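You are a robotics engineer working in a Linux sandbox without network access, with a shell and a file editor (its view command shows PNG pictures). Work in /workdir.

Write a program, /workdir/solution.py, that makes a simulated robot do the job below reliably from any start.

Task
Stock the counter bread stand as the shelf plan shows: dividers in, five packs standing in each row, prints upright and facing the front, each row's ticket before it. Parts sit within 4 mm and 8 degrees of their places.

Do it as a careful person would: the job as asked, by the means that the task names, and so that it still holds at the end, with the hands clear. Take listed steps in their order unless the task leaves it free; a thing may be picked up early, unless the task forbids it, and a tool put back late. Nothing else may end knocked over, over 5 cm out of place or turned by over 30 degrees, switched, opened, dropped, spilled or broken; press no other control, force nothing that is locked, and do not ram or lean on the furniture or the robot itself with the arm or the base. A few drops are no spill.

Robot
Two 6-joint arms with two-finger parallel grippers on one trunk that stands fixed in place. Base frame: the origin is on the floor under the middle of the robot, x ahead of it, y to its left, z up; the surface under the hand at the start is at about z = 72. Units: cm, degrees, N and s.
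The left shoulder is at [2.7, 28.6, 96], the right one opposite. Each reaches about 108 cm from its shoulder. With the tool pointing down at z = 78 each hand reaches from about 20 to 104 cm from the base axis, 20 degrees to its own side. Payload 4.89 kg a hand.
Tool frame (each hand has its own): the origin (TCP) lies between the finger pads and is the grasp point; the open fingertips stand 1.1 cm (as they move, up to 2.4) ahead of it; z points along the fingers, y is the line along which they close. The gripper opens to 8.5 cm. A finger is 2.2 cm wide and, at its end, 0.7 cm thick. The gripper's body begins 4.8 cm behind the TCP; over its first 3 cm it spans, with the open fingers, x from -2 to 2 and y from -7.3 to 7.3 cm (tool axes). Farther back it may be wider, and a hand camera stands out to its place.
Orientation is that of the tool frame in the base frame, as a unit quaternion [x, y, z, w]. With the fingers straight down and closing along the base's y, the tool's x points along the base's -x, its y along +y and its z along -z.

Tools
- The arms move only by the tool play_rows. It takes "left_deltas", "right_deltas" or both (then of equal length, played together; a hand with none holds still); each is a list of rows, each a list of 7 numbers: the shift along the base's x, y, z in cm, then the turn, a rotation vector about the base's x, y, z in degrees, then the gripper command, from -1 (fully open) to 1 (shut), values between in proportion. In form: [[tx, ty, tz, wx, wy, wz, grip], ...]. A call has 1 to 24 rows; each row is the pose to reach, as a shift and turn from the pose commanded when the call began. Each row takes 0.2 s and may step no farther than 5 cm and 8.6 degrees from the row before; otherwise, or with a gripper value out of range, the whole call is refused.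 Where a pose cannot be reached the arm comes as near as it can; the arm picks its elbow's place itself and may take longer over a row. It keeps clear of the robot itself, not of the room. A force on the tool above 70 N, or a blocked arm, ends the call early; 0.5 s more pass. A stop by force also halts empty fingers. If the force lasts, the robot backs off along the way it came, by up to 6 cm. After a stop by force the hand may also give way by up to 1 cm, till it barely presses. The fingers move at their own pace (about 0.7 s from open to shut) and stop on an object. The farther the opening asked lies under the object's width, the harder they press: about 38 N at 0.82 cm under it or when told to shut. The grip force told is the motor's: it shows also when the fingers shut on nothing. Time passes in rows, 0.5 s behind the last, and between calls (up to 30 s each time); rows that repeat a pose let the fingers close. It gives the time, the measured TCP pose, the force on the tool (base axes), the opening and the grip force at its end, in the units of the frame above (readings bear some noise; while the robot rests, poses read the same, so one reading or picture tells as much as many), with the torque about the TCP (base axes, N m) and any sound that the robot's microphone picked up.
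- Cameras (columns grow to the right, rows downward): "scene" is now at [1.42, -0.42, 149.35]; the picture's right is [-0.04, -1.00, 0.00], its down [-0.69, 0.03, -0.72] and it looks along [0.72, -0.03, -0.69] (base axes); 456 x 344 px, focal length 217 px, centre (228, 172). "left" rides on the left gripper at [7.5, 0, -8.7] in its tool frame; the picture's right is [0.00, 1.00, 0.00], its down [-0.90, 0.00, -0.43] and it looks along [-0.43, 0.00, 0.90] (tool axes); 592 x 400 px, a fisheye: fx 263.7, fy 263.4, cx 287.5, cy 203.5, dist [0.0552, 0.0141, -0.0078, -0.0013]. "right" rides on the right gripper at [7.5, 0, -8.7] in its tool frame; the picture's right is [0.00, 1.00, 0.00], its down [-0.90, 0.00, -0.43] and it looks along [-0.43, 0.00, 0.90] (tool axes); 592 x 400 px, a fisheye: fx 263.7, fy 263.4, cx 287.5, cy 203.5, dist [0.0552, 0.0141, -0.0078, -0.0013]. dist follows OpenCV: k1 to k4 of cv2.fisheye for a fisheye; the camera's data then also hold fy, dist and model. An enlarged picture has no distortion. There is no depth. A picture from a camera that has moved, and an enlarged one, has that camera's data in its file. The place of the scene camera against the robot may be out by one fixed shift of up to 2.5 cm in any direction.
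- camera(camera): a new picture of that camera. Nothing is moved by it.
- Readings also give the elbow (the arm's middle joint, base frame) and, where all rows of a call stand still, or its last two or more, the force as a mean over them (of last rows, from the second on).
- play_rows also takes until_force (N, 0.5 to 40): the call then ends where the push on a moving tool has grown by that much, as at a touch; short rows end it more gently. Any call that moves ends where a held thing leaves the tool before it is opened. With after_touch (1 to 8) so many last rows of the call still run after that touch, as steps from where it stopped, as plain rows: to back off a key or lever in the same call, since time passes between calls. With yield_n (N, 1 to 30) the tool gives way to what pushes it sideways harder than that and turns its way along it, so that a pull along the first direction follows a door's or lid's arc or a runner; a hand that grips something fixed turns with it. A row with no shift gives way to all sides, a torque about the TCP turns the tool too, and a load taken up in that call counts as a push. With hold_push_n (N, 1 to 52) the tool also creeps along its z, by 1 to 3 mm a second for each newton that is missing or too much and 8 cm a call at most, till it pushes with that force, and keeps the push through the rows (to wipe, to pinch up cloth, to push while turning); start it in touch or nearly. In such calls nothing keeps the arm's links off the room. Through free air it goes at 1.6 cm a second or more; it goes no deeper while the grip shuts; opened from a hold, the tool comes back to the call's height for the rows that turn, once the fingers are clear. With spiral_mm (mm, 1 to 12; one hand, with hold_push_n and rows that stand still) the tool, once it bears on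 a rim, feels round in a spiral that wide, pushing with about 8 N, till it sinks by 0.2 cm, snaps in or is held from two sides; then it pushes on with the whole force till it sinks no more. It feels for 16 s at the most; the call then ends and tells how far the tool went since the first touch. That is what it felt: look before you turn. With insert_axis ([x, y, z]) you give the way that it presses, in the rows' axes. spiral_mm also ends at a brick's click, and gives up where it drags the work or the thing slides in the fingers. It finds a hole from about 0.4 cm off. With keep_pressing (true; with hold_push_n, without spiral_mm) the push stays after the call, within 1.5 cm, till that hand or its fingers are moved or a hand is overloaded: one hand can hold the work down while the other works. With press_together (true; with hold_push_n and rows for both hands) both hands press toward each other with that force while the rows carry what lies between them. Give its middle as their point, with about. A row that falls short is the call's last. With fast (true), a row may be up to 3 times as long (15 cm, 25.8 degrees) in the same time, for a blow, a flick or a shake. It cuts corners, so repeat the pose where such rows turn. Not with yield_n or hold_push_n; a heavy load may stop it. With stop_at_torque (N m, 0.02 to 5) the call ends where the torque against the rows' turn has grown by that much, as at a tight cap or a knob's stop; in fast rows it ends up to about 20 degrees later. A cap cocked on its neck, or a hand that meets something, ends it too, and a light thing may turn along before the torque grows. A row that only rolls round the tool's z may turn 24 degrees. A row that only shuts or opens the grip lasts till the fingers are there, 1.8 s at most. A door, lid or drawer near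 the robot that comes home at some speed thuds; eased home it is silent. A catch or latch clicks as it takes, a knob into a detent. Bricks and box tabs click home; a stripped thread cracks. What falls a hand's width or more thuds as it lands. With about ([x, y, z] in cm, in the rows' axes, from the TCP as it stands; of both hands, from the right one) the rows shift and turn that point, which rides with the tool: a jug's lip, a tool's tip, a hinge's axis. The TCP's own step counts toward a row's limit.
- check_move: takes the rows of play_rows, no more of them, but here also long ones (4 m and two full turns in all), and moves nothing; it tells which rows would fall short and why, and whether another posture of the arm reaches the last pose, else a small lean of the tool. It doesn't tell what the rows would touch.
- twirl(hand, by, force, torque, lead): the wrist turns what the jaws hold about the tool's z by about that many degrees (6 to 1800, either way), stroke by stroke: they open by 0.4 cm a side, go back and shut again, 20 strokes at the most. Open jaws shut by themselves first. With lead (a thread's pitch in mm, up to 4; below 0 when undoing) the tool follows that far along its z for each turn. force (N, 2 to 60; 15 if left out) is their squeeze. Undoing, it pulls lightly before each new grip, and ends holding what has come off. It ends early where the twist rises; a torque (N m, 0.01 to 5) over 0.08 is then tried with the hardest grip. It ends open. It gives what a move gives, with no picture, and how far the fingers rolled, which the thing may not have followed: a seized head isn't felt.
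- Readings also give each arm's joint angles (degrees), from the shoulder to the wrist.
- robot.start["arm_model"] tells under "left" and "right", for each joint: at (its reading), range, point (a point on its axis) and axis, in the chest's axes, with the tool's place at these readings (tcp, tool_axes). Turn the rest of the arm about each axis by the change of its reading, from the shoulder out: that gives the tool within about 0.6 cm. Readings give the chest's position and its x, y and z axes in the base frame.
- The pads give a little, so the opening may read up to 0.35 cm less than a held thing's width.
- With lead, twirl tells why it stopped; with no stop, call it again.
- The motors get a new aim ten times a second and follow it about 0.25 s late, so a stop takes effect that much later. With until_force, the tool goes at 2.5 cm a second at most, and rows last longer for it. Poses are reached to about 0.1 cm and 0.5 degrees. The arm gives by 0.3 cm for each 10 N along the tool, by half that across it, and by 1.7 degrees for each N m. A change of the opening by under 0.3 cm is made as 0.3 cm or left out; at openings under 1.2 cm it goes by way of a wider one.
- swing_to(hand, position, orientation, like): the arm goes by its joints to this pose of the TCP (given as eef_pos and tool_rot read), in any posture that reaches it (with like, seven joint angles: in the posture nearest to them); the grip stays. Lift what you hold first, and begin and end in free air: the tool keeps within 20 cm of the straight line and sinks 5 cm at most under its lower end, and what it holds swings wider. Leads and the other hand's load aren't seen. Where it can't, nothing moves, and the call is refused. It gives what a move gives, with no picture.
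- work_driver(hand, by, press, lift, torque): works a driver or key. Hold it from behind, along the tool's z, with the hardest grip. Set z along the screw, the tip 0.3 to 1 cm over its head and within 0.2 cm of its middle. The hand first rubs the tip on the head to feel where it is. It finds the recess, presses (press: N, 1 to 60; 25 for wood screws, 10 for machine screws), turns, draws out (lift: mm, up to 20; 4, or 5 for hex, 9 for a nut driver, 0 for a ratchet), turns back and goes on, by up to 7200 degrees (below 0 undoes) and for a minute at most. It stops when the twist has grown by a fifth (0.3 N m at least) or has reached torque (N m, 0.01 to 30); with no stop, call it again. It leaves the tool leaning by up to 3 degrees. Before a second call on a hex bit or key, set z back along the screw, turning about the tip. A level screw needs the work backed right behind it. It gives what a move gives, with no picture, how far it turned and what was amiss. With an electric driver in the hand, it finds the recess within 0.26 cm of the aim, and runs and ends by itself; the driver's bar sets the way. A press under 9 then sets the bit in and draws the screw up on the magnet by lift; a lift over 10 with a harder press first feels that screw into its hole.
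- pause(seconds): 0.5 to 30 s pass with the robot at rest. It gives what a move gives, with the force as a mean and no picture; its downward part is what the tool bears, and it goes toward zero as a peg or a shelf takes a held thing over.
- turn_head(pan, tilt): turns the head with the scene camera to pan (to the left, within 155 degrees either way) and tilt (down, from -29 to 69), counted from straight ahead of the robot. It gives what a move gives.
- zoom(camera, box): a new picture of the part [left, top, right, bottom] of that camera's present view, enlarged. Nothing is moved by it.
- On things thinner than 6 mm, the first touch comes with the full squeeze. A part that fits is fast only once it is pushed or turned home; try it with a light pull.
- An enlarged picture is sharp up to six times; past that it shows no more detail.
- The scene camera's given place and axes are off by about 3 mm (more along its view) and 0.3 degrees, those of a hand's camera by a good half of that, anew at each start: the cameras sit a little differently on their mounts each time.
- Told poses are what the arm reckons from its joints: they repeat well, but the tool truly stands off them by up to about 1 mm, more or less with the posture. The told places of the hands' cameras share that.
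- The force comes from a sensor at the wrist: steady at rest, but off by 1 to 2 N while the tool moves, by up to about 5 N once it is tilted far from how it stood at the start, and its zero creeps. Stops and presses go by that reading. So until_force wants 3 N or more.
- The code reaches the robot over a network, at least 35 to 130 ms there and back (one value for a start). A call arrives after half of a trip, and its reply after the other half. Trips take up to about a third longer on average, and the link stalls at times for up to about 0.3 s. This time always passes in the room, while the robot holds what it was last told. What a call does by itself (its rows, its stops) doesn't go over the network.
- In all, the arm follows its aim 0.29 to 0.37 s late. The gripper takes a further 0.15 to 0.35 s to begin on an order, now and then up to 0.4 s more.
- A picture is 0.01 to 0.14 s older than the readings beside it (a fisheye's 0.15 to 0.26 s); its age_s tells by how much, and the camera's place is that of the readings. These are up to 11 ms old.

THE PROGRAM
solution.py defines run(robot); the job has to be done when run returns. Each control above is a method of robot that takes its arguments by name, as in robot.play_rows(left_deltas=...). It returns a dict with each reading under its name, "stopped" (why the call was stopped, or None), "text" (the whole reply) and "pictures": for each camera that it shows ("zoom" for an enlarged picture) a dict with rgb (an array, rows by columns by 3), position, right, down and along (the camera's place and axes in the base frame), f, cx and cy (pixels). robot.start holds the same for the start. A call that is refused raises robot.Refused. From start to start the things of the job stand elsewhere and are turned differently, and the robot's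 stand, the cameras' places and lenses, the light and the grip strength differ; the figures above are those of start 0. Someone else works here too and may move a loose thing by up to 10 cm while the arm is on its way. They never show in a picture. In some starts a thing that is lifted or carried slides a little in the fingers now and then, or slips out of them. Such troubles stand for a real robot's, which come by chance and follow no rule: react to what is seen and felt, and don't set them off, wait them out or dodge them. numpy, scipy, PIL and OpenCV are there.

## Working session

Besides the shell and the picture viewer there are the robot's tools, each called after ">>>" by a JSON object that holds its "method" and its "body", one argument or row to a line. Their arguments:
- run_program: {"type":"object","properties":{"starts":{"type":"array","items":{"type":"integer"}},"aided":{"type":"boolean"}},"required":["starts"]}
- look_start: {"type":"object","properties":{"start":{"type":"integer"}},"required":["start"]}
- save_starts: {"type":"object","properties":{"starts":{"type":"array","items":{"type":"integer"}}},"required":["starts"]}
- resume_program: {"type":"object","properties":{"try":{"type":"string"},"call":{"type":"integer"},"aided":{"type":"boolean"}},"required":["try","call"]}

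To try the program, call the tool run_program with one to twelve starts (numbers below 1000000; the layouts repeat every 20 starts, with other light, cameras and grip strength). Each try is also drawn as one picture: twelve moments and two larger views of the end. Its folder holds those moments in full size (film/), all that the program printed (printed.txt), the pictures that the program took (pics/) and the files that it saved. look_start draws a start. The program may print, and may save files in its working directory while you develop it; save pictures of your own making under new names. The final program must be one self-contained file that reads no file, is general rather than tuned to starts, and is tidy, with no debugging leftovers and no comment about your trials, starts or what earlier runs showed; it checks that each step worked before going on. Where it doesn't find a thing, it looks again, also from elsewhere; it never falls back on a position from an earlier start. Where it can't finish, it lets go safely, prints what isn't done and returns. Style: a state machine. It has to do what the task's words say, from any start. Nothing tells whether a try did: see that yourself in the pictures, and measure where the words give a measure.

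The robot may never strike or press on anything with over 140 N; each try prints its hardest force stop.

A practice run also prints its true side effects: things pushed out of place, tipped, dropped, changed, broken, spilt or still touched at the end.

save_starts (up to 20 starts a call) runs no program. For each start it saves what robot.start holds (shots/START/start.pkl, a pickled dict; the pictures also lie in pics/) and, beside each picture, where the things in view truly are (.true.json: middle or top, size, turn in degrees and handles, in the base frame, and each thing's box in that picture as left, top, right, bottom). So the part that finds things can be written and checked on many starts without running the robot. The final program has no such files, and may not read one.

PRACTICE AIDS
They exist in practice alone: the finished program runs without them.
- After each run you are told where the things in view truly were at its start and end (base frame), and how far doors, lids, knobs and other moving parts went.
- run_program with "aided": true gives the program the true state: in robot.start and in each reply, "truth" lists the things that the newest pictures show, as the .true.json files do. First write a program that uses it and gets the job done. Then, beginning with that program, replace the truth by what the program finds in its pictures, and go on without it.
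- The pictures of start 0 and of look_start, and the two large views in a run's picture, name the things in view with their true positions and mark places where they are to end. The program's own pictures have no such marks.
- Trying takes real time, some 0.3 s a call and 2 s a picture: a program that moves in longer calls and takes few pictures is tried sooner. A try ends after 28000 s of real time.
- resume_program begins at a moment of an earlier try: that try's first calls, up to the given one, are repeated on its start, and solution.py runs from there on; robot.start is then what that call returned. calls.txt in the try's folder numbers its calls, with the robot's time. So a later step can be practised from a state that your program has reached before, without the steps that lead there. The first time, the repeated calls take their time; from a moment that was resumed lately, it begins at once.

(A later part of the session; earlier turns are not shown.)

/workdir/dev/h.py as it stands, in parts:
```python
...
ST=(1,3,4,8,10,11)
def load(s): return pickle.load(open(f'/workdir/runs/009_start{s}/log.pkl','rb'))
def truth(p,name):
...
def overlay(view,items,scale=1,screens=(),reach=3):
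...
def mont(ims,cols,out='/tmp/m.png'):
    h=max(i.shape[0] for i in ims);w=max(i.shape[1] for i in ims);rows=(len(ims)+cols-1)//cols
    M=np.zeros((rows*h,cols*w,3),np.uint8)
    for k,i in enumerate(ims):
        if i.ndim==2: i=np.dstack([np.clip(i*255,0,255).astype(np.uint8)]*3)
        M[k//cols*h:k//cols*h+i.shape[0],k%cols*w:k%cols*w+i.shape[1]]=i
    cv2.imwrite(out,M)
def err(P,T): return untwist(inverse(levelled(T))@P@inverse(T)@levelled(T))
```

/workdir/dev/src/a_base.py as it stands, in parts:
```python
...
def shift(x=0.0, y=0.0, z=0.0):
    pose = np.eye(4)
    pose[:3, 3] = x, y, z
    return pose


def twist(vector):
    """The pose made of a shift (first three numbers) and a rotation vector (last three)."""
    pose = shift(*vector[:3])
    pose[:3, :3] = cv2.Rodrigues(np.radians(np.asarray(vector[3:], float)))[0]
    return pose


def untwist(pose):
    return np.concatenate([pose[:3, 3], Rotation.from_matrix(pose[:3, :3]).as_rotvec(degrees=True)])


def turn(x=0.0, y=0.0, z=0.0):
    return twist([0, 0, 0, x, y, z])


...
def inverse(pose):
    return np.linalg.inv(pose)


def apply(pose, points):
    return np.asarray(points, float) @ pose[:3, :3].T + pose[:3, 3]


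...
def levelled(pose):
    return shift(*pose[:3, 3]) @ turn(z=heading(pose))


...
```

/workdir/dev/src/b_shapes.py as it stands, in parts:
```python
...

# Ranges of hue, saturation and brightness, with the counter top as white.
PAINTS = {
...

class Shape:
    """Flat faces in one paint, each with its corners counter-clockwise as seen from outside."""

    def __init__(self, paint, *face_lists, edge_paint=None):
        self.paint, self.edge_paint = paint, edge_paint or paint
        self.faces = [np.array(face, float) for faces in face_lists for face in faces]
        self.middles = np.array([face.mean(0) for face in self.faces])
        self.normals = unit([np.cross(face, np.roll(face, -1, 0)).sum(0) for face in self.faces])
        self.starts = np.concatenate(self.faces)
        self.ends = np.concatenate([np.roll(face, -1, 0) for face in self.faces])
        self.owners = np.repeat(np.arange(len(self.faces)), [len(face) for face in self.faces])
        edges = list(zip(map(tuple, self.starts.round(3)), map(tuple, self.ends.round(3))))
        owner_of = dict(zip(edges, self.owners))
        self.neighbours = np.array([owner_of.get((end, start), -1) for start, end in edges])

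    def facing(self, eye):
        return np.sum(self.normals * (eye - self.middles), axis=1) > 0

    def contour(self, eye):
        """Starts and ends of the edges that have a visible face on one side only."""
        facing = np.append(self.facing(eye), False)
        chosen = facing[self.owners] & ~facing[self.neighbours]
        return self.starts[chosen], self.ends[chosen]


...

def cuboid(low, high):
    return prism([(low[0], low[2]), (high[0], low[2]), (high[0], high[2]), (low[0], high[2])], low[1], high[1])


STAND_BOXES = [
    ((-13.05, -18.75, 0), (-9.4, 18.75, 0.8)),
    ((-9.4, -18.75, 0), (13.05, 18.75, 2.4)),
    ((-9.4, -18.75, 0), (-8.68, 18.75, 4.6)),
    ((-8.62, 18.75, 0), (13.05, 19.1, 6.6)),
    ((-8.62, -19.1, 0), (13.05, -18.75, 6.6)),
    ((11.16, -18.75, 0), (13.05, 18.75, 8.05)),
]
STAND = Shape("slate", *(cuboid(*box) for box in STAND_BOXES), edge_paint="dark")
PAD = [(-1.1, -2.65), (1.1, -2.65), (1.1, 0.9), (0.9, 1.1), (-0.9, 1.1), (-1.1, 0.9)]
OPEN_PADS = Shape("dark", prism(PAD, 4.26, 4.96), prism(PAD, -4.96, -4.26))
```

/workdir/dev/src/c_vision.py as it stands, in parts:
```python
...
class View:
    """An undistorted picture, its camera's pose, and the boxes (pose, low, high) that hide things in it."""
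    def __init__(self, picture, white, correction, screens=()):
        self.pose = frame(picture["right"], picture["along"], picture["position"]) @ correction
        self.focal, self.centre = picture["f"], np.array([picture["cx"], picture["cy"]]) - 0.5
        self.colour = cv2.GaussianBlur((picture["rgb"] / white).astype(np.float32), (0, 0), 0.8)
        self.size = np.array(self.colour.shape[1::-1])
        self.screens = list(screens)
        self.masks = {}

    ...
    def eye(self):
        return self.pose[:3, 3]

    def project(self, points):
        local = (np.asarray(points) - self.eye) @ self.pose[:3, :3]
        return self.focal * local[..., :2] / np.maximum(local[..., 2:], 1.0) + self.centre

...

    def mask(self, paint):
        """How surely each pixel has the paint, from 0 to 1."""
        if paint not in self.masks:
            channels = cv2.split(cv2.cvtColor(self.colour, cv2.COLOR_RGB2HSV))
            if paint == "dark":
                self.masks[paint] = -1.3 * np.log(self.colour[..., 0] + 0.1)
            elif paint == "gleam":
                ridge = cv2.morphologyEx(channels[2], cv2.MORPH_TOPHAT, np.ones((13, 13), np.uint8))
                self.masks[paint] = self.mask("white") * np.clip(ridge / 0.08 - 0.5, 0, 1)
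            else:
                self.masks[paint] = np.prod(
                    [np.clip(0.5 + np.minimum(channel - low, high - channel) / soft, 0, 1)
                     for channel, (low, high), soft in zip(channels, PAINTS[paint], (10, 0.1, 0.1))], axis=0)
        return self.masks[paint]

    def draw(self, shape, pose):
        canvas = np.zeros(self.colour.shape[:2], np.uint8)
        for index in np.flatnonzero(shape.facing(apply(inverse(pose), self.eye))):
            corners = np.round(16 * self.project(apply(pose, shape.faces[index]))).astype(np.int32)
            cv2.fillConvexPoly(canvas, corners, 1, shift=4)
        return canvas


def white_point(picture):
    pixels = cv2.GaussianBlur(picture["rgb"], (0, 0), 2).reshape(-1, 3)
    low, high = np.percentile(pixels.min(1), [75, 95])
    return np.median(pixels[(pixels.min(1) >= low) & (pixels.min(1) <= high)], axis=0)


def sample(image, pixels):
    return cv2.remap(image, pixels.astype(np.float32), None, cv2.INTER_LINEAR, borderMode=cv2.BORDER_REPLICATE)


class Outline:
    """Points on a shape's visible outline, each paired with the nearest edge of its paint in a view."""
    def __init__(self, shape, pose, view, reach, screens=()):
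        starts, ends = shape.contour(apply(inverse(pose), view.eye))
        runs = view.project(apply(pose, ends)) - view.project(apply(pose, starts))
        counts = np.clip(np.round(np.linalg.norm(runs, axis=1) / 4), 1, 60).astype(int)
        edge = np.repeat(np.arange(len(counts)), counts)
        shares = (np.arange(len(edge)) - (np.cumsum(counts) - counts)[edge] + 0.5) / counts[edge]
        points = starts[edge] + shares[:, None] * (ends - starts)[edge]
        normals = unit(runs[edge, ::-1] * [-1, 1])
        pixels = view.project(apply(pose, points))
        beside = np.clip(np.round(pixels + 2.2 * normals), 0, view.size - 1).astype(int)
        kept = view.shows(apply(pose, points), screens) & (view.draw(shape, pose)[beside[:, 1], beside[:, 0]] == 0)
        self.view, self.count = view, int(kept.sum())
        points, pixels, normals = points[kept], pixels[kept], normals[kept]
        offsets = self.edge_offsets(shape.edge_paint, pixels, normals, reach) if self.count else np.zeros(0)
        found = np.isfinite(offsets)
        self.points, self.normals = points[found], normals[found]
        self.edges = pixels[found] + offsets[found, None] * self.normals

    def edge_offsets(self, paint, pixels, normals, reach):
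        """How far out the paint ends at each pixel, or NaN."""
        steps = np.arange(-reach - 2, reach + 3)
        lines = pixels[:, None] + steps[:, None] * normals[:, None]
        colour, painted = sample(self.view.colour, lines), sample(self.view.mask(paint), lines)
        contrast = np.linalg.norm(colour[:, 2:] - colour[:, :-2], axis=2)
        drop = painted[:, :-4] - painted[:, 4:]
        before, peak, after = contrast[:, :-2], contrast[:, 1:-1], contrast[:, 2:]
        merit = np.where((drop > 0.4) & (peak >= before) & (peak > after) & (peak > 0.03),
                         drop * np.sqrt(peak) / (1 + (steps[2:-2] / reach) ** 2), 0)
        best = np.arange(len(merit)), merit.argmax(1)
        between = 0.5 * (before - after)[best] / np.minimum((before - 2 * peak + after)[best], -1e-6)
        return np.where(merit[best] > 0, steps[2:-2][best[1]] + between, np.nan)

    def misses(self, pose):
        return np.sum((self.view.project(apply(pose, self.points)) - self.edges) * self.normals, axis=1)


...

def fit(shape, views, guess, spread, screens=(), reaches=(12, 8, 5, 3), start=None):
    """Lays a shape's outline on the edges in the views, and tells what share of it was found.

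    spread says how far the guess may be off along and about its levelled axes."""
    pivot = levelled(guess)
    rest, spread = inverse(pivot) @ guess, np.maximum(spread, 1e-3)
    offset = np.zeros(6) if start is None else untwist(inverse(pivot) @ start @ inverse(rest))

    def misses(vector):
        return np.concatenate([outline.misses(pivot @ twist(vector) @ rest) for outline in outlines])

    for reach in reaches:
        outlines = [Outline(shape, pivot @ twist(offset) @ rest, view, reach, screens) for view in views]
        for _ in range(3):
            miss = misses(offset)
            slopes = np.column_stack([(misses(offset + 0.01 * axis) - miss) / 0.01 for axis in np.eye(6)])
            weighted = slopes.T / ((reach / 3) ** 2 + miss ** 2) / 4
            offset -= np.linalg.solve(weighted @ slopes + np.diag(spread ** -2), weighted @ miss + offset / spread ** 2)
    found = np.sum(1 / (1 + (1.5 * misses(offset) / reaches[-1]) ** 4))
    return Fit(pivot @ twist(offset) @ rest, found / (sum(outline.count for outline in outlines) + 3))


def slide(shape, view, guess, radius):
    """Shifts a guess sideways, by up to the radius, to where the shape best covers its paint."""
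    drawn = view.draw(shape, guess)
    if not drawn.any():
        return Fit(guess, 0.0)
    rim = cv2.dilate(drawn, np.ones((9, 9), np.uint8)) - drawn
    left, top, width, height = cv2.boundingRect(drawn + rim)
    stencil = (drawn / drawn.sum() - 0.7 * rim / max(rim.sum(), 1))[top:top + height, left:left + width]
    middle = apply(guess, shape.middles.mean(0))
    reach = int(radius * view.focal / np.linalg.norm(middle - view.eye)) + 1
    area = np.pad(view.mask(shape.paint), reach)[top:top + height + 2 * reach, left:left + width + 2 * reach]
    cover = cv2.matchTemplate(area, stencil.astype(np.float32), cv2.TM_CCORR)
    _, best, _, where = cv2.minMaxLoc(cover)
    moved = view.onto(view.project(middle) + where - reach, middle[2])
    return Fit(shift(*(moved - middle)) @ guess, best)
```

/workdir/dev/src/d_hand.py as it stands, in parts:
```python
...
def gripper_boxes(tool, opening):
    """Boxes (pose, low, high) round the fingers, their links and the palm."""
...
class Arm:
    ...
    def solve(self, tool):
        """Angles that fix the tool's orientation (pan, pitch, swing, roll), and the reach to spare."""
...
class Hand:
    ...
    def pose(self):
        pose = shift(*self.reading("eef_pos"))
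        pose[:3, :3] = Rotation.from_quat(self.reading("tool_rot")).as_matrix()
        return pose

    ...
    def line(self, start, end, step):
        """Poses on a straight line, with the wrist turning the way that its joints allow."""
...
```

View /tmp/m.png

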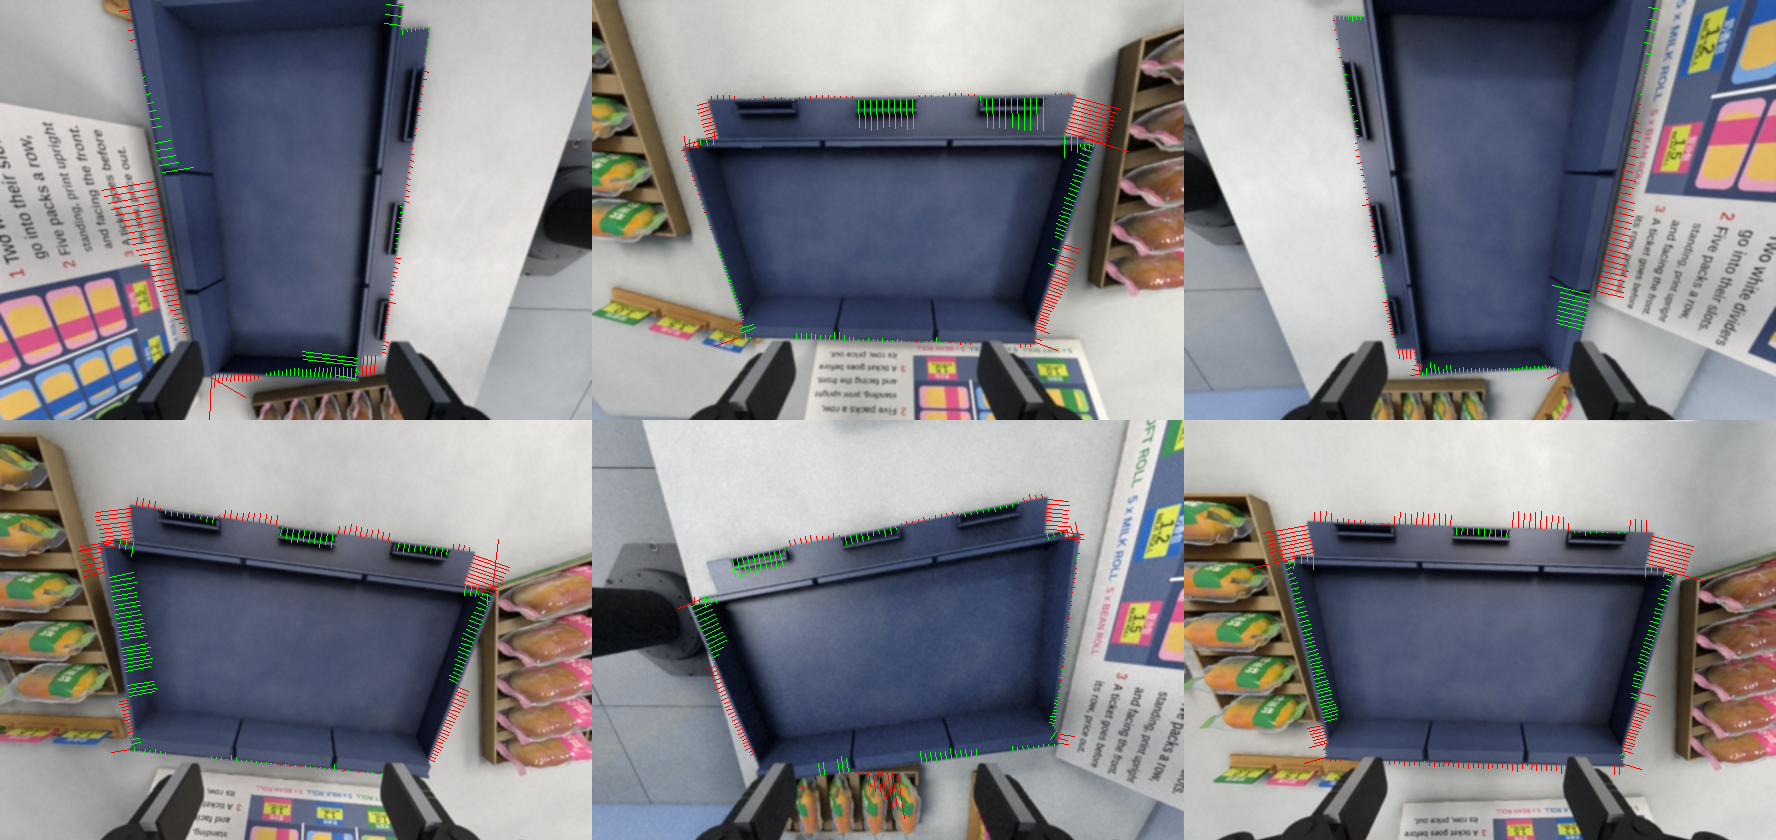

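```bash
cd /workdir/dev && python - <<'E'
s=open('src/b_shapes.py').read()
s=s.replace("((-13.05, -18.75, 0), (-9.4, 18.75, 0.8))","((-13.05, -19.1, 0), (13.05, 19.1, 0.8))").replace('edge_paint="dark")','edge_paint="cool")')
s=s.replace('''PAD = [''','''SLOTS = Shape("dark", *(strip(path, y - 0.24, y + 0.24) for y in (-6.3, 6.3)
                        for path in ([(9.69, 2.4), (11.16, 8.0), (12.75, 8.0)], [(-9.2, 4.5), (-8.68, 4.5)])))
PAD = [''')
s=s.replace('''def cuboid(''','''def strip(path, right, left):
    """The faces of an (x, z) path, going up and back, that is drawn out along y."""
    return [[(x0, left, z0), (x0, right, z0), (x1, right, z1), (x1, left, z1)]
            for (x0, z0), (x1, z1) in zip(path, path[1:])]


def cuboid(''')
open('src/b_shapes.py','w').write(s)
s=open('src/c_vision.py').read()
s=s.replace('''            elif paint == "gleam":''','''            elif paint == "cool":
                red, blue = self.colour[..., 0], self.colour[..., 2]
                self.masks[paint] = np.clip(2 * np.log((blue + 0.05) / (red + 0.05)) - np.log(red + 0.3), -0.3, 1.0)
            elif paint == "gleam":''')
s=s.replace("def fit(shape, views,","def fit(shapes, views,").replace("outlines = [Outline(shape, pivot @ twist(offset) @ rest, view, reach, screens) for view in views]","outlines = [Outline(shape, pivot @ twist(offset) @ rest, view, reach, screens)\n                    for shape in shapes for view in views]")
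open('src/c_vision.py','w').write(s)
E
cat >> h.py <<'E'
def old(run):
    L=pickle.load(open(f'/workdir/runs/{run}/log.pkl','rb'))
    for p in L:
        if 'tcp' in p:
            T=shift(*p['tcp']);T[:3,:3]=Rotation.from_quat(p['q']).as_matrix();p['tool']=T
    return L
def resid(v,items,k=10,screens=(),reach=5):
    im=overlay(v,[])
    for sh,P in items:
        o=Outline(sh,P,v,reach,screens)
        for e,n,r in zip(o.edges,o.normals,o.misses(P)): cv2.line(im,tuple(e.round().astype(int).tolist()),tuple((e-k*r*n).round().astype(int).tolist()),(0,0,255) if r<0 else (0,255,0))
    return im
E
cat > t3.py <<'E'
exec(open('/workdir/dev/h.py').read())
ims=[]
for s,i in ((1,6),(1,7),(10,13),(11,7)):
    L=load(s);T=truth(L[6],'stand')[0];p=L[i];w=white_point(p)
    v=View(p,w,np.eye(4),gripper_boxes(*p['hands'][p['cam']]))
    g=fit([STAND],[v],T,[1,1,1,.3,.3,2])
    ims.append(resid(v,[(STAND,g.pose),(SLOTS,g.pose)])[:420]);print(err(g.pose,T),err(fit([SLOTS],[v],g.pose,[0,.5,.1,0,0,.3],reaches=(5,3)).pose,g.pose))
L=old('008_start7');w=white_point(L[0])
for i,op in ((2,0),(50,0.4)):
    p=L[i];T=truth(p,'stand')[0];v=View(p,w,np.eye(4),gripper_boxes(p['tool'],op))
    g=fit([STAND],[v],T,[1,1,.3,.3,.3,2])
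    ims.append(resid(v,[(STAND,g.pose),(SLOTS,g.pose)])[:420]);print(err(g.pose,T),err(fit([SLOTS],[v],g.pose,[0,.5,.1,0,0,.3],reaches=(5,3)).pose,g.pose))
mont(ims,3)
E
python t3.py
```

```text
[-0.1  -0.24  0.24  0.08  0.06  0.03] [ 0.    0.07 -0.   -0.    0.    0.08]
[-0.14  0.02  0.32 -0.08  0.01  0.31] [ 0.    0.03  0.01 -0.    0.   -0.03]
[ 0.42 -0.04 -0.08  0.1  -0.12 -0.24] [ 0.    0.05 -0.   -0.    0.    0.01]
[ 0.09  0.03 -0.1   0.01 -0.12 -0.32] [ 0.    0.01  0.01  0.    0.   -0.03]
[ 0.03  0.06 -0.09 -0.04 -0.04 -0.37] [-0.   -0.13  0.03 -0.   -0.    0.01]
[-0.11 -0.11  0.    0.   -0.   -0.27] [ 0.  0.  0.  0.  0. -0.]
```

View /tmp/m.png

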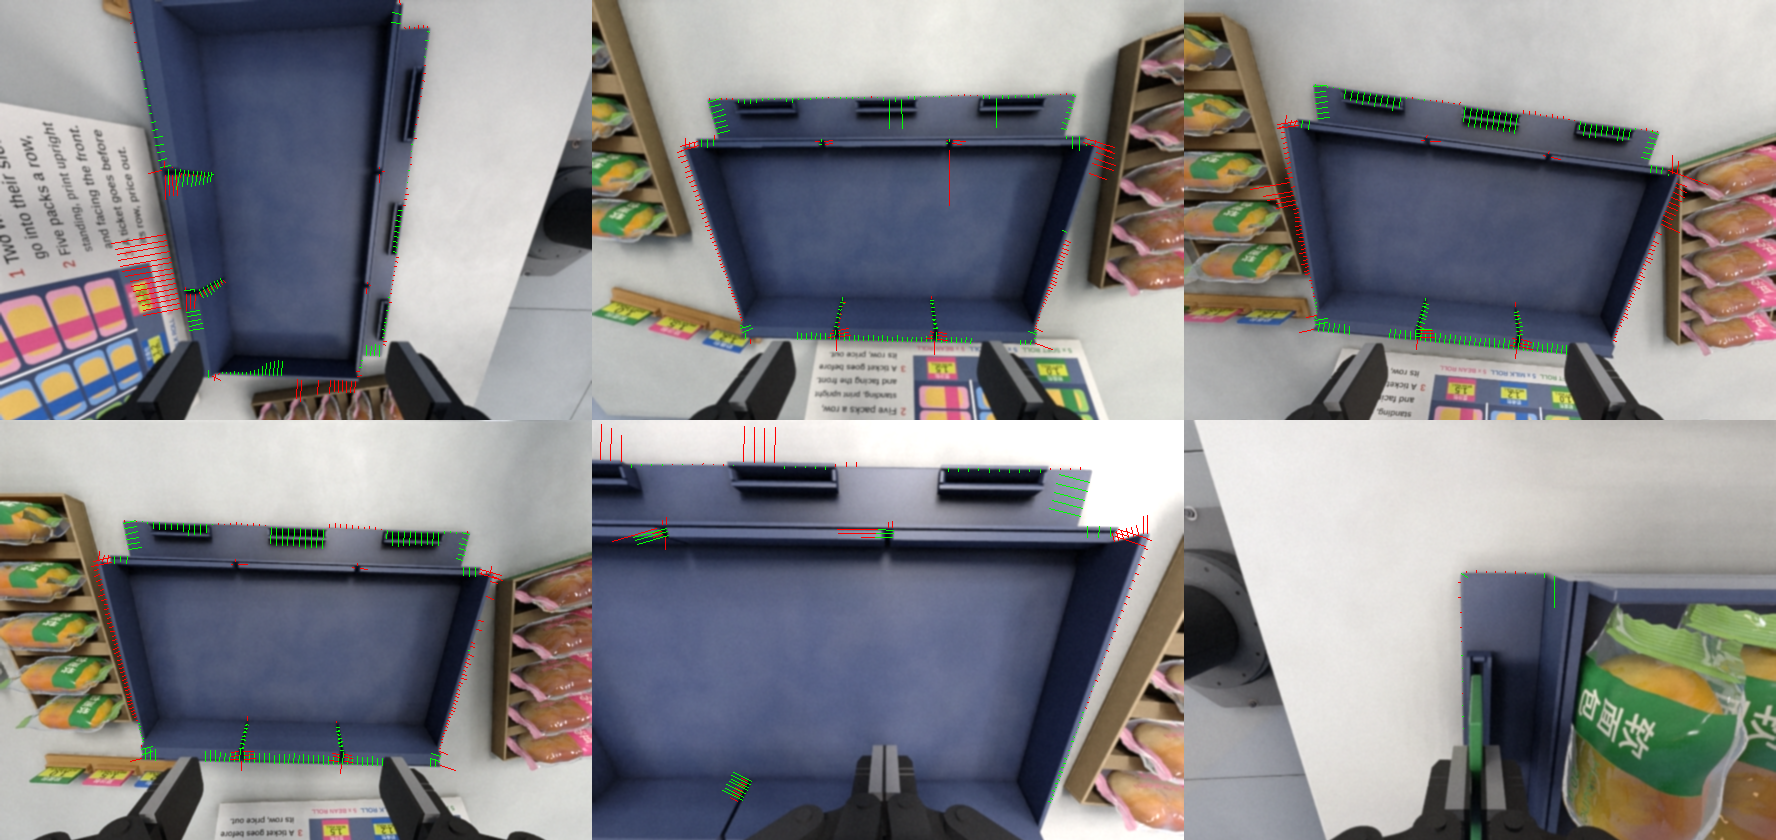

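```bash
cd /workdir/dev && cat >> h.py <<'E'
PADSCR=[(turn(z=a),(-3,4.85,-2.3),(3,9,0.85)) for a in (0,180)]
def padcal(L,idx,side):
    w=white_point(L[idx[1]]);comp=dict(L[idx[0]]);comp['rgb']=np.max([L[i]['rgb'] for i in idx],0)
    v=View(comp,w,np.eye(4));m=twist(np.mean([untwist(inverse(L[i]['hands'][side][0])@View(L[i],w,np.eye(4)).pose) for i in idx],0));v.pose=m
    v.screens=[(turn(z=a),(-3,4.85,-5),(3,9,0.85)) for a in (0,180)]+[(np.eye(4),(-1.3,-9,-2.7),(0,9,-2.3))]
    f=fit([OPEN_PADS],[v],np.eye(4),[.2,.2,.2,.2,.2,.2],reaches=(16,8,5,3))
    return w,inverse(m)@inverse(f.pose)@m
def calviews(s):
    L=load(s);C={'left':padcal(L,(6,7,8),'left'),'right':padcal(L,(12,13,14),'right'),'scene':(white_point(L[4]),np.eye(4))}
    for p in L: p['view']=View(p,*C[p['cam']],gripper_boxes(*p['hands'][p['cam']]) if p['cam']!='scene' else ())
    return L
def modelfit(build,x0,sig,obs,rounds=4,reaches=(8,5,3)):
    """obs: (view, guess, spread, screens)"""
    x=np.array(x0,float);n=len(x)
    for rd in range(rounds):
        sh=build(x);D=[build(x+0.01*e) for e in np.eye(n)]
        A=np.diag(1/np.array(sig)**2);b=(x-x0)/np.array(sig)**2;out=[];rms=[]
        for v,G,sp,scr in obs:
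            f=fit(sh,[v],G,sp,scr,reaches);out.append(f);J=[];R=[];piv=levelled(G);rest=inverse(piv)@G;off=untwist(inverse(piv)@f.pose@inverse(rest))
            for k,s in enumerate(sh):
                o=Outline(s,f.pose,v,4,scr)
                if not len(o.points): continue
                d=s.ends-s.starts;t=np.clip(((o.points[:,None]-s.starts)*d).sum(2)/((d*d).sum(1)+1e-12),0,1)
                e=np.linalg.norm(s.starts+t[...,None]*d-o.points[:,None],axis=2).argmin(1);t=t[np.arange(len(e)),e][:,None]
                r=o.misses(f.pose);cols=[(o.misses(piv@twist(off+0.01*a)@rest)-r)/.01 for a in np.eye(6)]
                for dd in D:
                    o.points=dd[k].starts[e]*(1-t)+dd[k].ends[e]*t;cols.append((o.misses(f.pose)-r)/.01)
                J.append(np.column_stack(cols));R.append(r)
            if not J: continue
            J=np.vstack(J);R=np.concatenate(R);W=J.T/(1+R**2)/4;H=W@J;g=W@R;sp=np.maximum(sp,1e-3)
            H[:6,:6]+=np.diag(sp**-2.);g[:6]+=off/sp**2;K=H[6:,:6]@np.linalg.inv(H[:6,:6])
            A+=H[6:,6:]-K@H[:6,6:];b+=g[6:]-K@g[:6];rms.append(np.median(abs(R)))
        x-=np.linalg.solve(A,b);print(rd,x,'med',np.mean(rms).round(2),'share',np.mean([f.share for f in out]).round(2))
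    print('sd',np.sqrt(np.diag(np.linalg.inv(A))))
    return x,out
E
cat > t4.py <<'E'
exec(open('/workdir/dev/h.py').read())
def build(x):
    aw,az,sw,sz,sx,fx,fw,fz,bx,bz,bw,sb,hx,hz=x
    B=[((-13.05,-aw,0),(sb,aw,az)),((fx,-fw,0),(sb,fw,2.4)),((fx,-fw,0),(-8.68,fw,fz)),((sx,18.75,0),(sb,sw,sz)),((sx,-sw,0),(sb,-18.75,sz)),((11.16,-bw,0),(bx,bw,bz))]
    B+=[((hx,y-3.3,0),(-11.6,y+3.3,hz)) for y in (-12.6,0,12.6)]
    return [Shape('slate',*(cuboid(*b) for b in B),edge_paint='cool'),SLOTS]
obs=[]
for s in ST:
    L=calviews(s)
    for i in (6,7,8,12,13,14): obs.append((L[i]['view'],truth(L[6],'stand')[0],[.15,.15,.12,.2,.2,.4],()))
L=old('008_start7');w=white_point(L[0])
for i,p in enumerate(L):
    if i in (1,2,3,11,15,19,50,51,54,55): obs.append((View(p,w,np.eye(4),gripper_boxes(p['tool'],{1:0,2:0,3:2,50:.4,51:1.6,54:5.6,55:6.6}.get(i,4))),truth(p,'stand')[0],[.3,.3,.3,.2,.2,.4],()))
x,out=modelfit(build,[18.9,.8,19.1,6.6,-8.62,-9.4,18.75,4.6,13.05,8.05,18.75,13.05,-12.9,1.8],[.3,.2,.02,.2,.3,.3,.3,.2,.02,.04,.3,.3,.2,.1],obs)
sh=build(x)
mont([resid(obs[i][0],[(s,out[i].pose) for s in sh])[:420] for i in (1,28,17,37,39,44)],3)
E=np.array([err(f.pose,o[1]) for f,o in zip(out,obs)])
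print(E[:36].reshape(6,6,6)[:,:,0]);print(E[:36].reshape(6,6,6)[:,:,1]);print(E[:36].reshape(6,6,6)[:,:,2]);print(E[:36].reshape(6,6,6)[:,:,5])
E
python t4.py
```

```text
0 [ 19.01   0.74  19.07   6.7   -8.64  -9.35  18.97   4.58  13.02   7.99  18.78  13.19 -12.85   1.61] med 0.54 share 0.81
1 [ 19.04   0.74  19.06   6.74  -8.65  -9.35  19.03   4.53  13.02   7.98  18.77  13.31 -12.81   1.61] med 0.36 share 0.85
2 [ 19.05   0.74  19.06   6.75  -8.65  -9.35  19.05   4.52  13.02   7.98  18.76  13.35 -12.79   1.62] med 0.28 share 0.85
3 [ 19.05   0.74  19.07   6.75  -8.65  -9.35  19.05   4.52  13.02   7.98  18.75  13.37 -12.77   1.65] med 0.26 share 0.85
sd [0.01 0.03 0.01 0.03 0.02 0.02 0.02 0.05 0.01 0.03 0.02 0.04 0.02 0.05]
[[-0.02 -0.    0.07  0.03  0.12 -0.  ]
 [-0.03  0.01  0.08  0.23  0.   -0.05]
 [-0.22 -0.06  0.07  0.25 -0.06 -0.1 ]
 [ 0.08  0.15 -0.02  0.06  0.07  0.09]
 [ 0.1   0.23  0.12  0.25  0.11  0.  ]
 [ 0.17  0.13  0.14  0.12  0.19  0.13]]
[[-0.1  -0.05 -0.04 -0.12 -0.15 -0.07]
 [ 0.06 -0.05 -0.01  0.22  0.16  0.1 ]
 [-0.1  -0.06 -0.08  0.06  0.04  0.02]
 [-0.04 -0.06 -0.16  0.01 -0.13  0.08]
 [ 0.12  0.03 -0.03 -0.14  0.04  0.06]
 [ 0.08  0.1   0.15  0.06  0.04  0.06]]
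[[ 0.08  0.16  0.08 -0.01  0.05  0.03]
 [-0.13 -0.02 -0.05 -0.09 -0.15 -0.22]
 [-0.11 -0.11 -0.1  -0.07  0.08  0.05]
 [-0.07 -0.04 -0.04  0.01  0.05 -0.09]
 [ 0.03  0.1   0.08 -0.07  0.01 -0.03]
 [-0.05 -0.02 -0.07 -0.07 -0.04 -0.1 ]]
[[ 0.13  0.25  0.17 -0.03 -0.02  0.25]
 [ 0.26  0.16  0.31  0.04 -0.12 -0.09]
 [-0.08 -0.13 -0.05 -0.    0.42  0.31]
 [-0.12 -0.19  0.04  0.1   0.12  0.19]
 [-0.1  -0.16 -0.11 -0.24 -0.21 -0.15]
 [-0.39 -0.36 -0.34 -0.5  -0.59 -0.31]]
```

View /tmp/m.png

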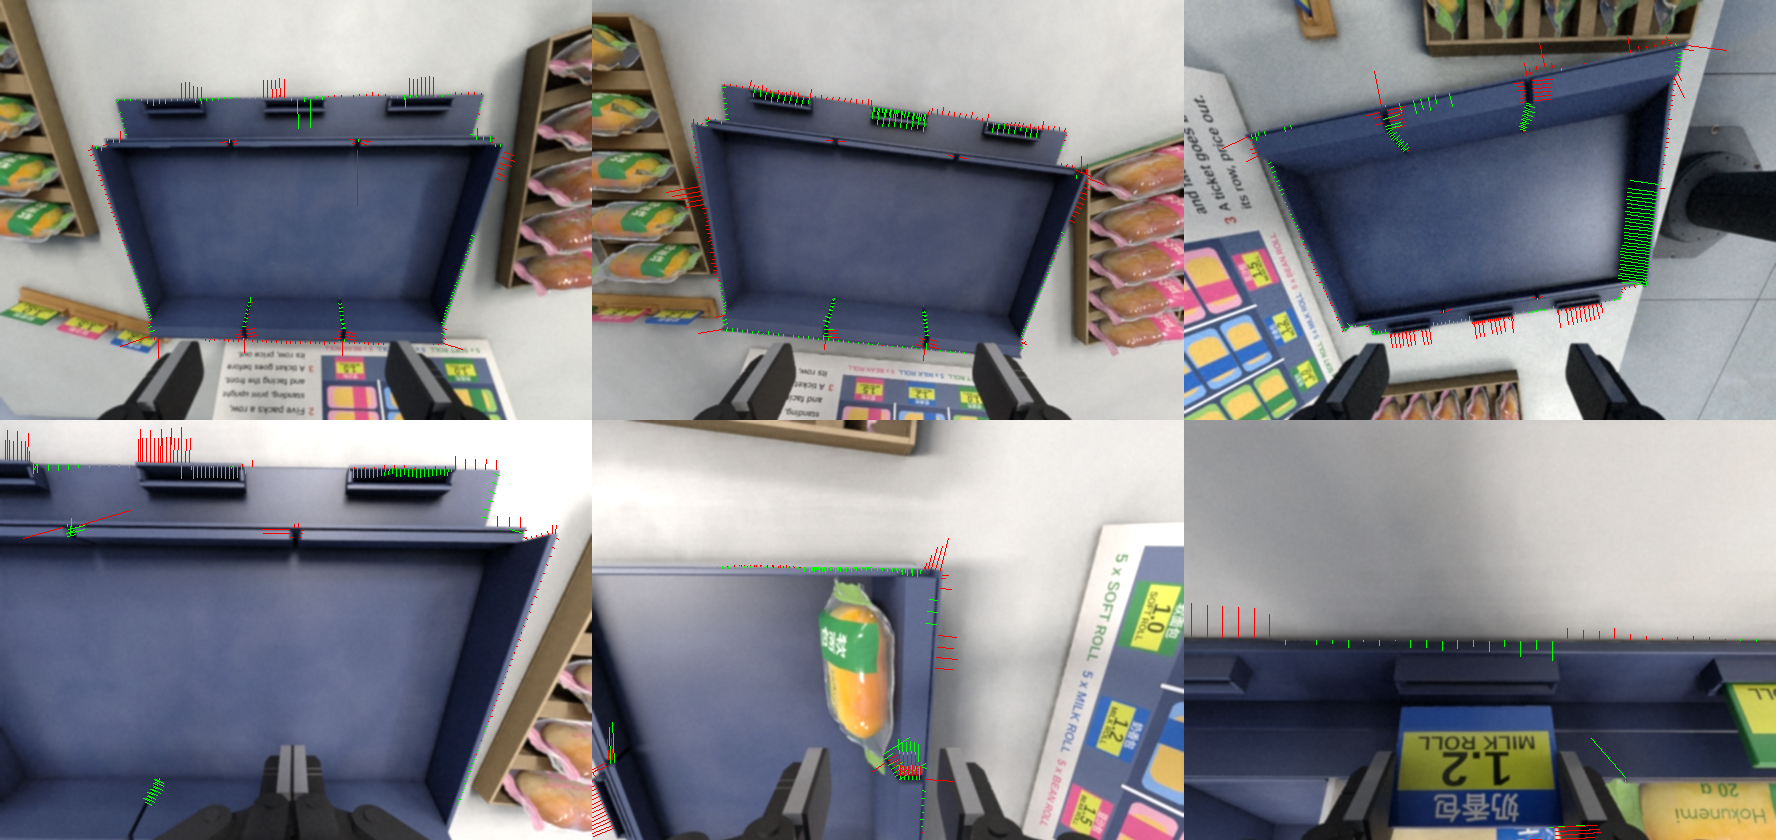

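```bash
cd /workdir/dev && python - <<'E'
s=open('src/b_shapes.py').read()
a=s.index('STAND_BOXES = [');b=s.index('STAND = Shape')
s=s[:a]+'''STAND_BOXES = [
    ((-13.05, -19.05, 0), (13.02, 19.05, 0.75)),
    ((-9.35, -19.05, 0), (13.02, 19.05, 2.4)),
    ((-9.35, -19.05, 0), (-8.68, 19.05, 4.55)),
    ((-8.65, 18.75, 0), (13.02, 19.07, 6.75)),
    ((-8.65, -19.07, 0), (13.02, -18.75, 6.75)),
    ((11.16, -18.75, 0), (13.02, 18.75, 8.0)),
    ((12.75, -19.07, 0), (13.02, 19.07, 8.0)),
]
'''+s[b:]
open('src/b_shapes.py','w').write(s)
E
cat > t5.py <<'E'
exec(open('/workdir/dev/h.py').read())
def band(x):
    y0,y1,a0,a1,a2,b0,b1,b2,p,x0,dy0,dy1=x
    ph=np.radians(np.linspace(-90,90,11));rings=[]
    for y,a,b,dy in ((y0,a0,b0,dy0),((y0+y1)/2,a1,b1,0),(y1,a2,b2,dy1)):
        c=np.abs(np.cos(ph))**p
        rings.append(np.column_stack([x0-(a+x0)*c,y+dy*c,b*np.sign(ph)*np.abs(np.sin(ph))**p]))
    return [[l[i],r[i],r[i+1],l[i+1]] for r,l in zip(rings,rings[1:]) for i in range(10)]
allo={'green':[],'blue':[],'pink':[]}
N={'green':'soft roll pack','blue':'milk roll pack','pink':'bean roll pack'}
def add(p,v,c,sp):
    T=truth(p,N[c])
    for k,P in enumerate(T):
        q=v.project(apply(P,[0,2.5,2]))
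        if 120<q[0]<430 and 50<q[1]<340 and np.linalg.norm(P[:3,3]-v.eye)<26:
            allo[c].append((v,P,np.array(sp),[(Q,(-1.5,-5,-3),(1.5,5,3.1)) for Q in T if Q is not P]))
for s in ST:
    L=calviews(s)
    for i,c in ((9,'blue'),(10,'pink'),(11,'blue'),(15,'green')): add(L[i],L[i]['view'],c,[.08,.08,.08,1,.6,.6])
L=old('008_start7');w=white_point(L[0])
for i,p in enumerate(L):
    if p['tag'] in('pk_over','pk_done'): add(p,View(p,w,np.eye(4),gripper_boxes(p['tool'],3.5 if 'over' in p['tag'] else 4)),'green' if i<28 else 'blue',[.2,.2,.2,2,.6,.6])
ims=[]
for c,obs in allo.items():
    print(c,len(obs))
    build=lambda x:[Shape(c,band(x))]
    x,out=modelfit(build,[.8,3.4,1.7,1.6,1.3,3.3,3.3,3.2,.8,0,0,0],[1,1,.4,.4,.4,.4,.4,.4,.2,.5,.3,.3],obs,5,(14,8,5,3))
    E=np.array([err(f.pose,o[1]) for f,o in zip(out,obs)]);print(E.mean(0),E.std(0))
    for i in np.linspace(0,len(obs)-1,5).astype(int):
        v=obs[i][0];q=(v.project(apply(out[i].pose,[-.5,2.2,1]))*2).astype(int)
        ims.append(overlay(v,[(build(x)[0],out[i].pose)],2,obs[i][3])[max(0,q[1]-170):q[1]+170,max(0,q[0]-170):q[0]+170])
mont(ims,5)
E
python t5.py
```

```text
green 38
0 [ 0.9   3.63  1.67  1.57  1.34  2.97  3.21  3.21  0.75 -0.04  0.11  0.04] med 0.83 share 0.44
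1 [ 0.96  3.73  1.64  1.5   1.37  2.91  3.22  3.27  0.74 -0.06  0.11  0.05] med 0.42 share 0.61
2 [ 0.96  3.74  1.61  1.48  1.37  2.9   3.22  3.3   0.73 -0.07  0.1   0.05] med 0.35 share 0.62
3 [ 0.96  3.75  1.59  1.47  1.38  2.9   3.23  3.31  0.73 -0.07  0.08  0.05] med 0.34 share 0.63
4 [ 0.96  3.75  1.57  1.46  1.38  2.9   3.23  3.32  0.73 -0.07  0.07  0.05] med 0.33 share 0.63
sd [0.04 0.03 0.03 0.03 0.03 0.05 0.04 0.05 0.03 0.02 0.03 0.03]
[-0.05 -0.02 -0.01 -0.12  0.03  0.01] [0.09 0.05 0.04 0.25 0.12 0.12]
blue 30
0 [0.87 3.46 1.74 1.5  1.37 2.96 3.04 3.11 0.68 0.04 0.12 0.16] med 1.19 share 0.18
1 [0.84 3.66 1.77 1.46 1.42 2.71 3.   3.07 0.65 0.03 0.28 0.11] med 0.65 share 0.3
2 [0.83 3.69 1.76 1.48 1.43 2.65 2.99 3.07 0.64 0.03 0.3  0.11] med 0.43 share 0.34
3 [0.83 3.69 1.76 1.49 1.44 2.64 2.98 3.06 0.64 0.03 0.3  0.13] med 0.4 share 0.34
4 [0.82 3.69 1.76 1.49 1.46 2.62 2.97 3.05 0.64 0.03 0.31 0.15] med 0.41 share 0.34
sd [0.05 0.04 0.05 0.08 0.07 0.09 0.06 0.06 0.06 0.03 0.06 0.05]
[-0.01  0.   -0.01 -0.04  0.02 -0.01] [0.04 0.04 0.02 0.24 0.09 0.12]
pink 6
0 [ 0.96  3.74  1.67  1.57  1.3   3.13  3.36  3.43  0.8  -0.05  0.08  0.04] med 1.44 share 0.39
1 [ 1.09  3.85  1.66  1.57  1.35  3.19  3.49  3.54  0.78 -0.09  0.06  0.07] med 0.44 share 0.74
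2 [ 1.09  3.85  1.65  1.6   1.36  3.19  3.5   3.54  0.77 -0.09  0.07  0.09] med 0.38 share 0.75
3 [ 1.1   3.85  1.64  1.6   1.36  3.2   3.5   3.54  0.76 -0.1   0.07  0.09] med 0.35 share 0.75
4 [ 1.1   3.85  1.64  1.6   1.36  3.2   3.5   3.54  0.76 -0.1   0.07  0.1 ] med 0.32 share 0.74
sd [0.11 0.07 0.05 0.11 0.08 0.2  0.2  0.19 0.09 0.07 0.11 0.09]
[-0.    0.    0.    0.06  0.03 -0.02] [0.03 0.04 0.02 0.38 0.02 0.08]
```

View /tmp/m.png

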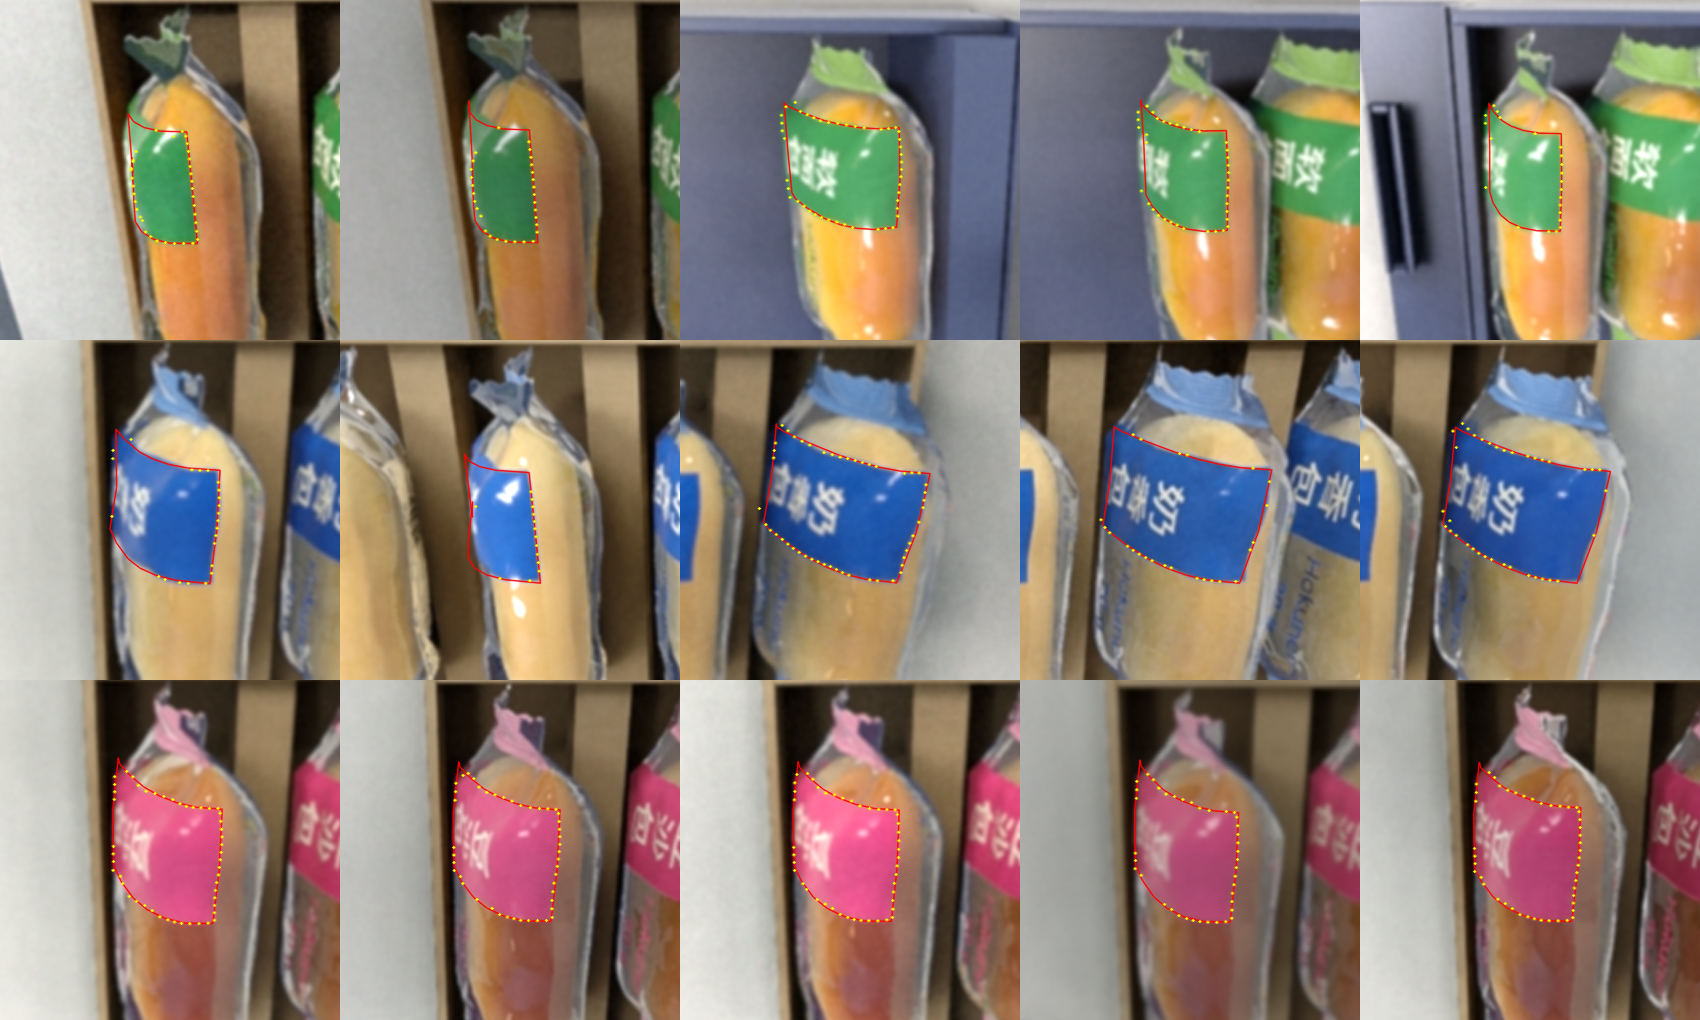

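```bash
cd /workdir/dev && python - <<'E'
s=open('src/b_shapes.py').read()
a=s.index('# Ranges of hue');b=s.index('class Shape')
s=s[:a]+'''def tint(paint, colour):
    """How much each pixel of a white-balanced picture looks like the paint: about 1 on it, under 0.5 off it."""
    red, green, blue = cv2.split(colour)
    level = colour.max(2) + 0.25
    if paint == "green":
        amount = np.minimum(green - red, 2 * (green - blue)) / level / 0.40
    elif paint == "blue":
        amount = np.min([blue - red, 2 * (blue - green), 3 * (green - red)], axis=0) / level / 0.46 - 0.35
    elif paint == "pink":
        amount = np.minimum(red - green, 3 * (blue - green)) / level / 0.46
    elif paint == "yellow":
        amount = np.minimum(red - blue, green - blue - 4 * (red - green)) / level / 0.5
    elif paint == "wood":
        amount = np.min([red - blue, 3 * (red - green), 3 * (green - blue)], axis=0) / level / 0.36
    elif paint == "slate":
        amount = 2 * np.log((blue + 0.05) / (red + 0.05)) - np.log(red + 0.3)
    elif paint == "dark":
        return -1.3 * np.log(red + 0.1)
    else:
        width = {"white edge": 13, "white face": 121}[paint]
        amount = cv2.morphologyEx(colour.min(2), cv2.MORPH_TOPHAT, np.ones((width, width), np.uint8)) / 0.1
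        amount = np.minimum(amount, 3 - 25 * np.ptp(colour, axis=2) / level)
    return np.clip(amount, -0.2, 1.1)


'''+s[b:]
s=s.replace(", edge_paint=None):\n        self.paint, self.edge_paint = paint, edge_paint or paint","):\n        self.paint = paint").replace(', edge_paint="cool"','')
open('src/b_shapes.py','w').write(s)
s=open('src/c_vision.py').read()
a=s.index('    def mask(self');b=s.index('    def draw(')
s=s[:a]+'''    def tint(self, paint):
        if paint not in self.tints:
            self.tints[paint] = tint(paint, self.colour)
        return self.tints[paint]

    def mask(self, paint):
        return np.clip(5 * self.tint(paint) - 2.5, 0, 1)

'''+s[b:]
s=s.replace("self.masks = {}","self.tints = {}").replace("shape.edge_paint","shape.paint").replace("sample(self.view.mask(paint)","sample(self.view.tint(paint)").replace("(drop > 0.4)","(drop > 0.3)")
open('src/c_vision.py','w').write(s)
E
cat > t6.py <<'E'
exec(open('/workdir/dev/h.py').read())
ims=[]
for s,i in ((8,4),(4,2),(11,5),(3,15),(4,10),(3,17)):
    v=calviews(s)[i]['view'];im=overlay(v,[]);m=np.zeros_like(im,float)
    for c,col in (('slate',(70,50,50)),('wood',(0,60,110)),('white edge',(255,255,255)),('green',(0,255,0)),('blue',(255,80,0)),('pink',(255,0,255)),('yellow',(0,255,255))):
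        k=v.mask(c)[...,None];m=m*(1-k)+k*col
    ims+=[im[:344,:456],m.astype(np.uint8)[:344,:456]]
mont(ims,4)
E
python t6.py; cp /tmp/m.png /tmp/m1.png; python t5.py | grep -v '^[0-3] '
```

```text
green 38
4 [ 0.98  3.76  1.65  1.64  1.37  2.95  3.24  3.33  0.77 -0.08  0.1   0.04] med 0.33 share 0.83
sd [0.03 0.03 0.03 0.02 0.03 0.04 0.04 0.04 0.03 0.02 0.03 0.02]
[-0.05 -0.02 -0.01 -0.03  0.07  0.01] [0.09 0.05 0.03 0.32 0.16 0.13]
blue 30
4 [ 0.92  3.73  1.67  1.62  1.37  2.83  3.14  3.22  0.71 -0.04  0.18  0.09] med 0.45 share 0.78
sd [0.03 0.03 0.03 0.04 0.03 0.05 0.04 0.04 0.04 0.02 0.04 0.03]
[-0.01  0.   -0.01 -0.02  0.11  0.01] [0.07 0.05 0.03 0.33 0.17 0.18]
pink 6
4 [ 1.1   3.85  1.67  1.61  1.36  3.21  3.52  3.56  0.8  -0.1   0.05  0.08] med 0.38 share 0.82
sd [0.11 0.07 0.05 0.07 0.07 0.19 0.19 0.18 0.09 0.07 0.11 0.08]
[-0.    0.    0.    0.07  0.04 -0.01] [0.03 0.04 0.02 0.35 0.04 0.08]
```

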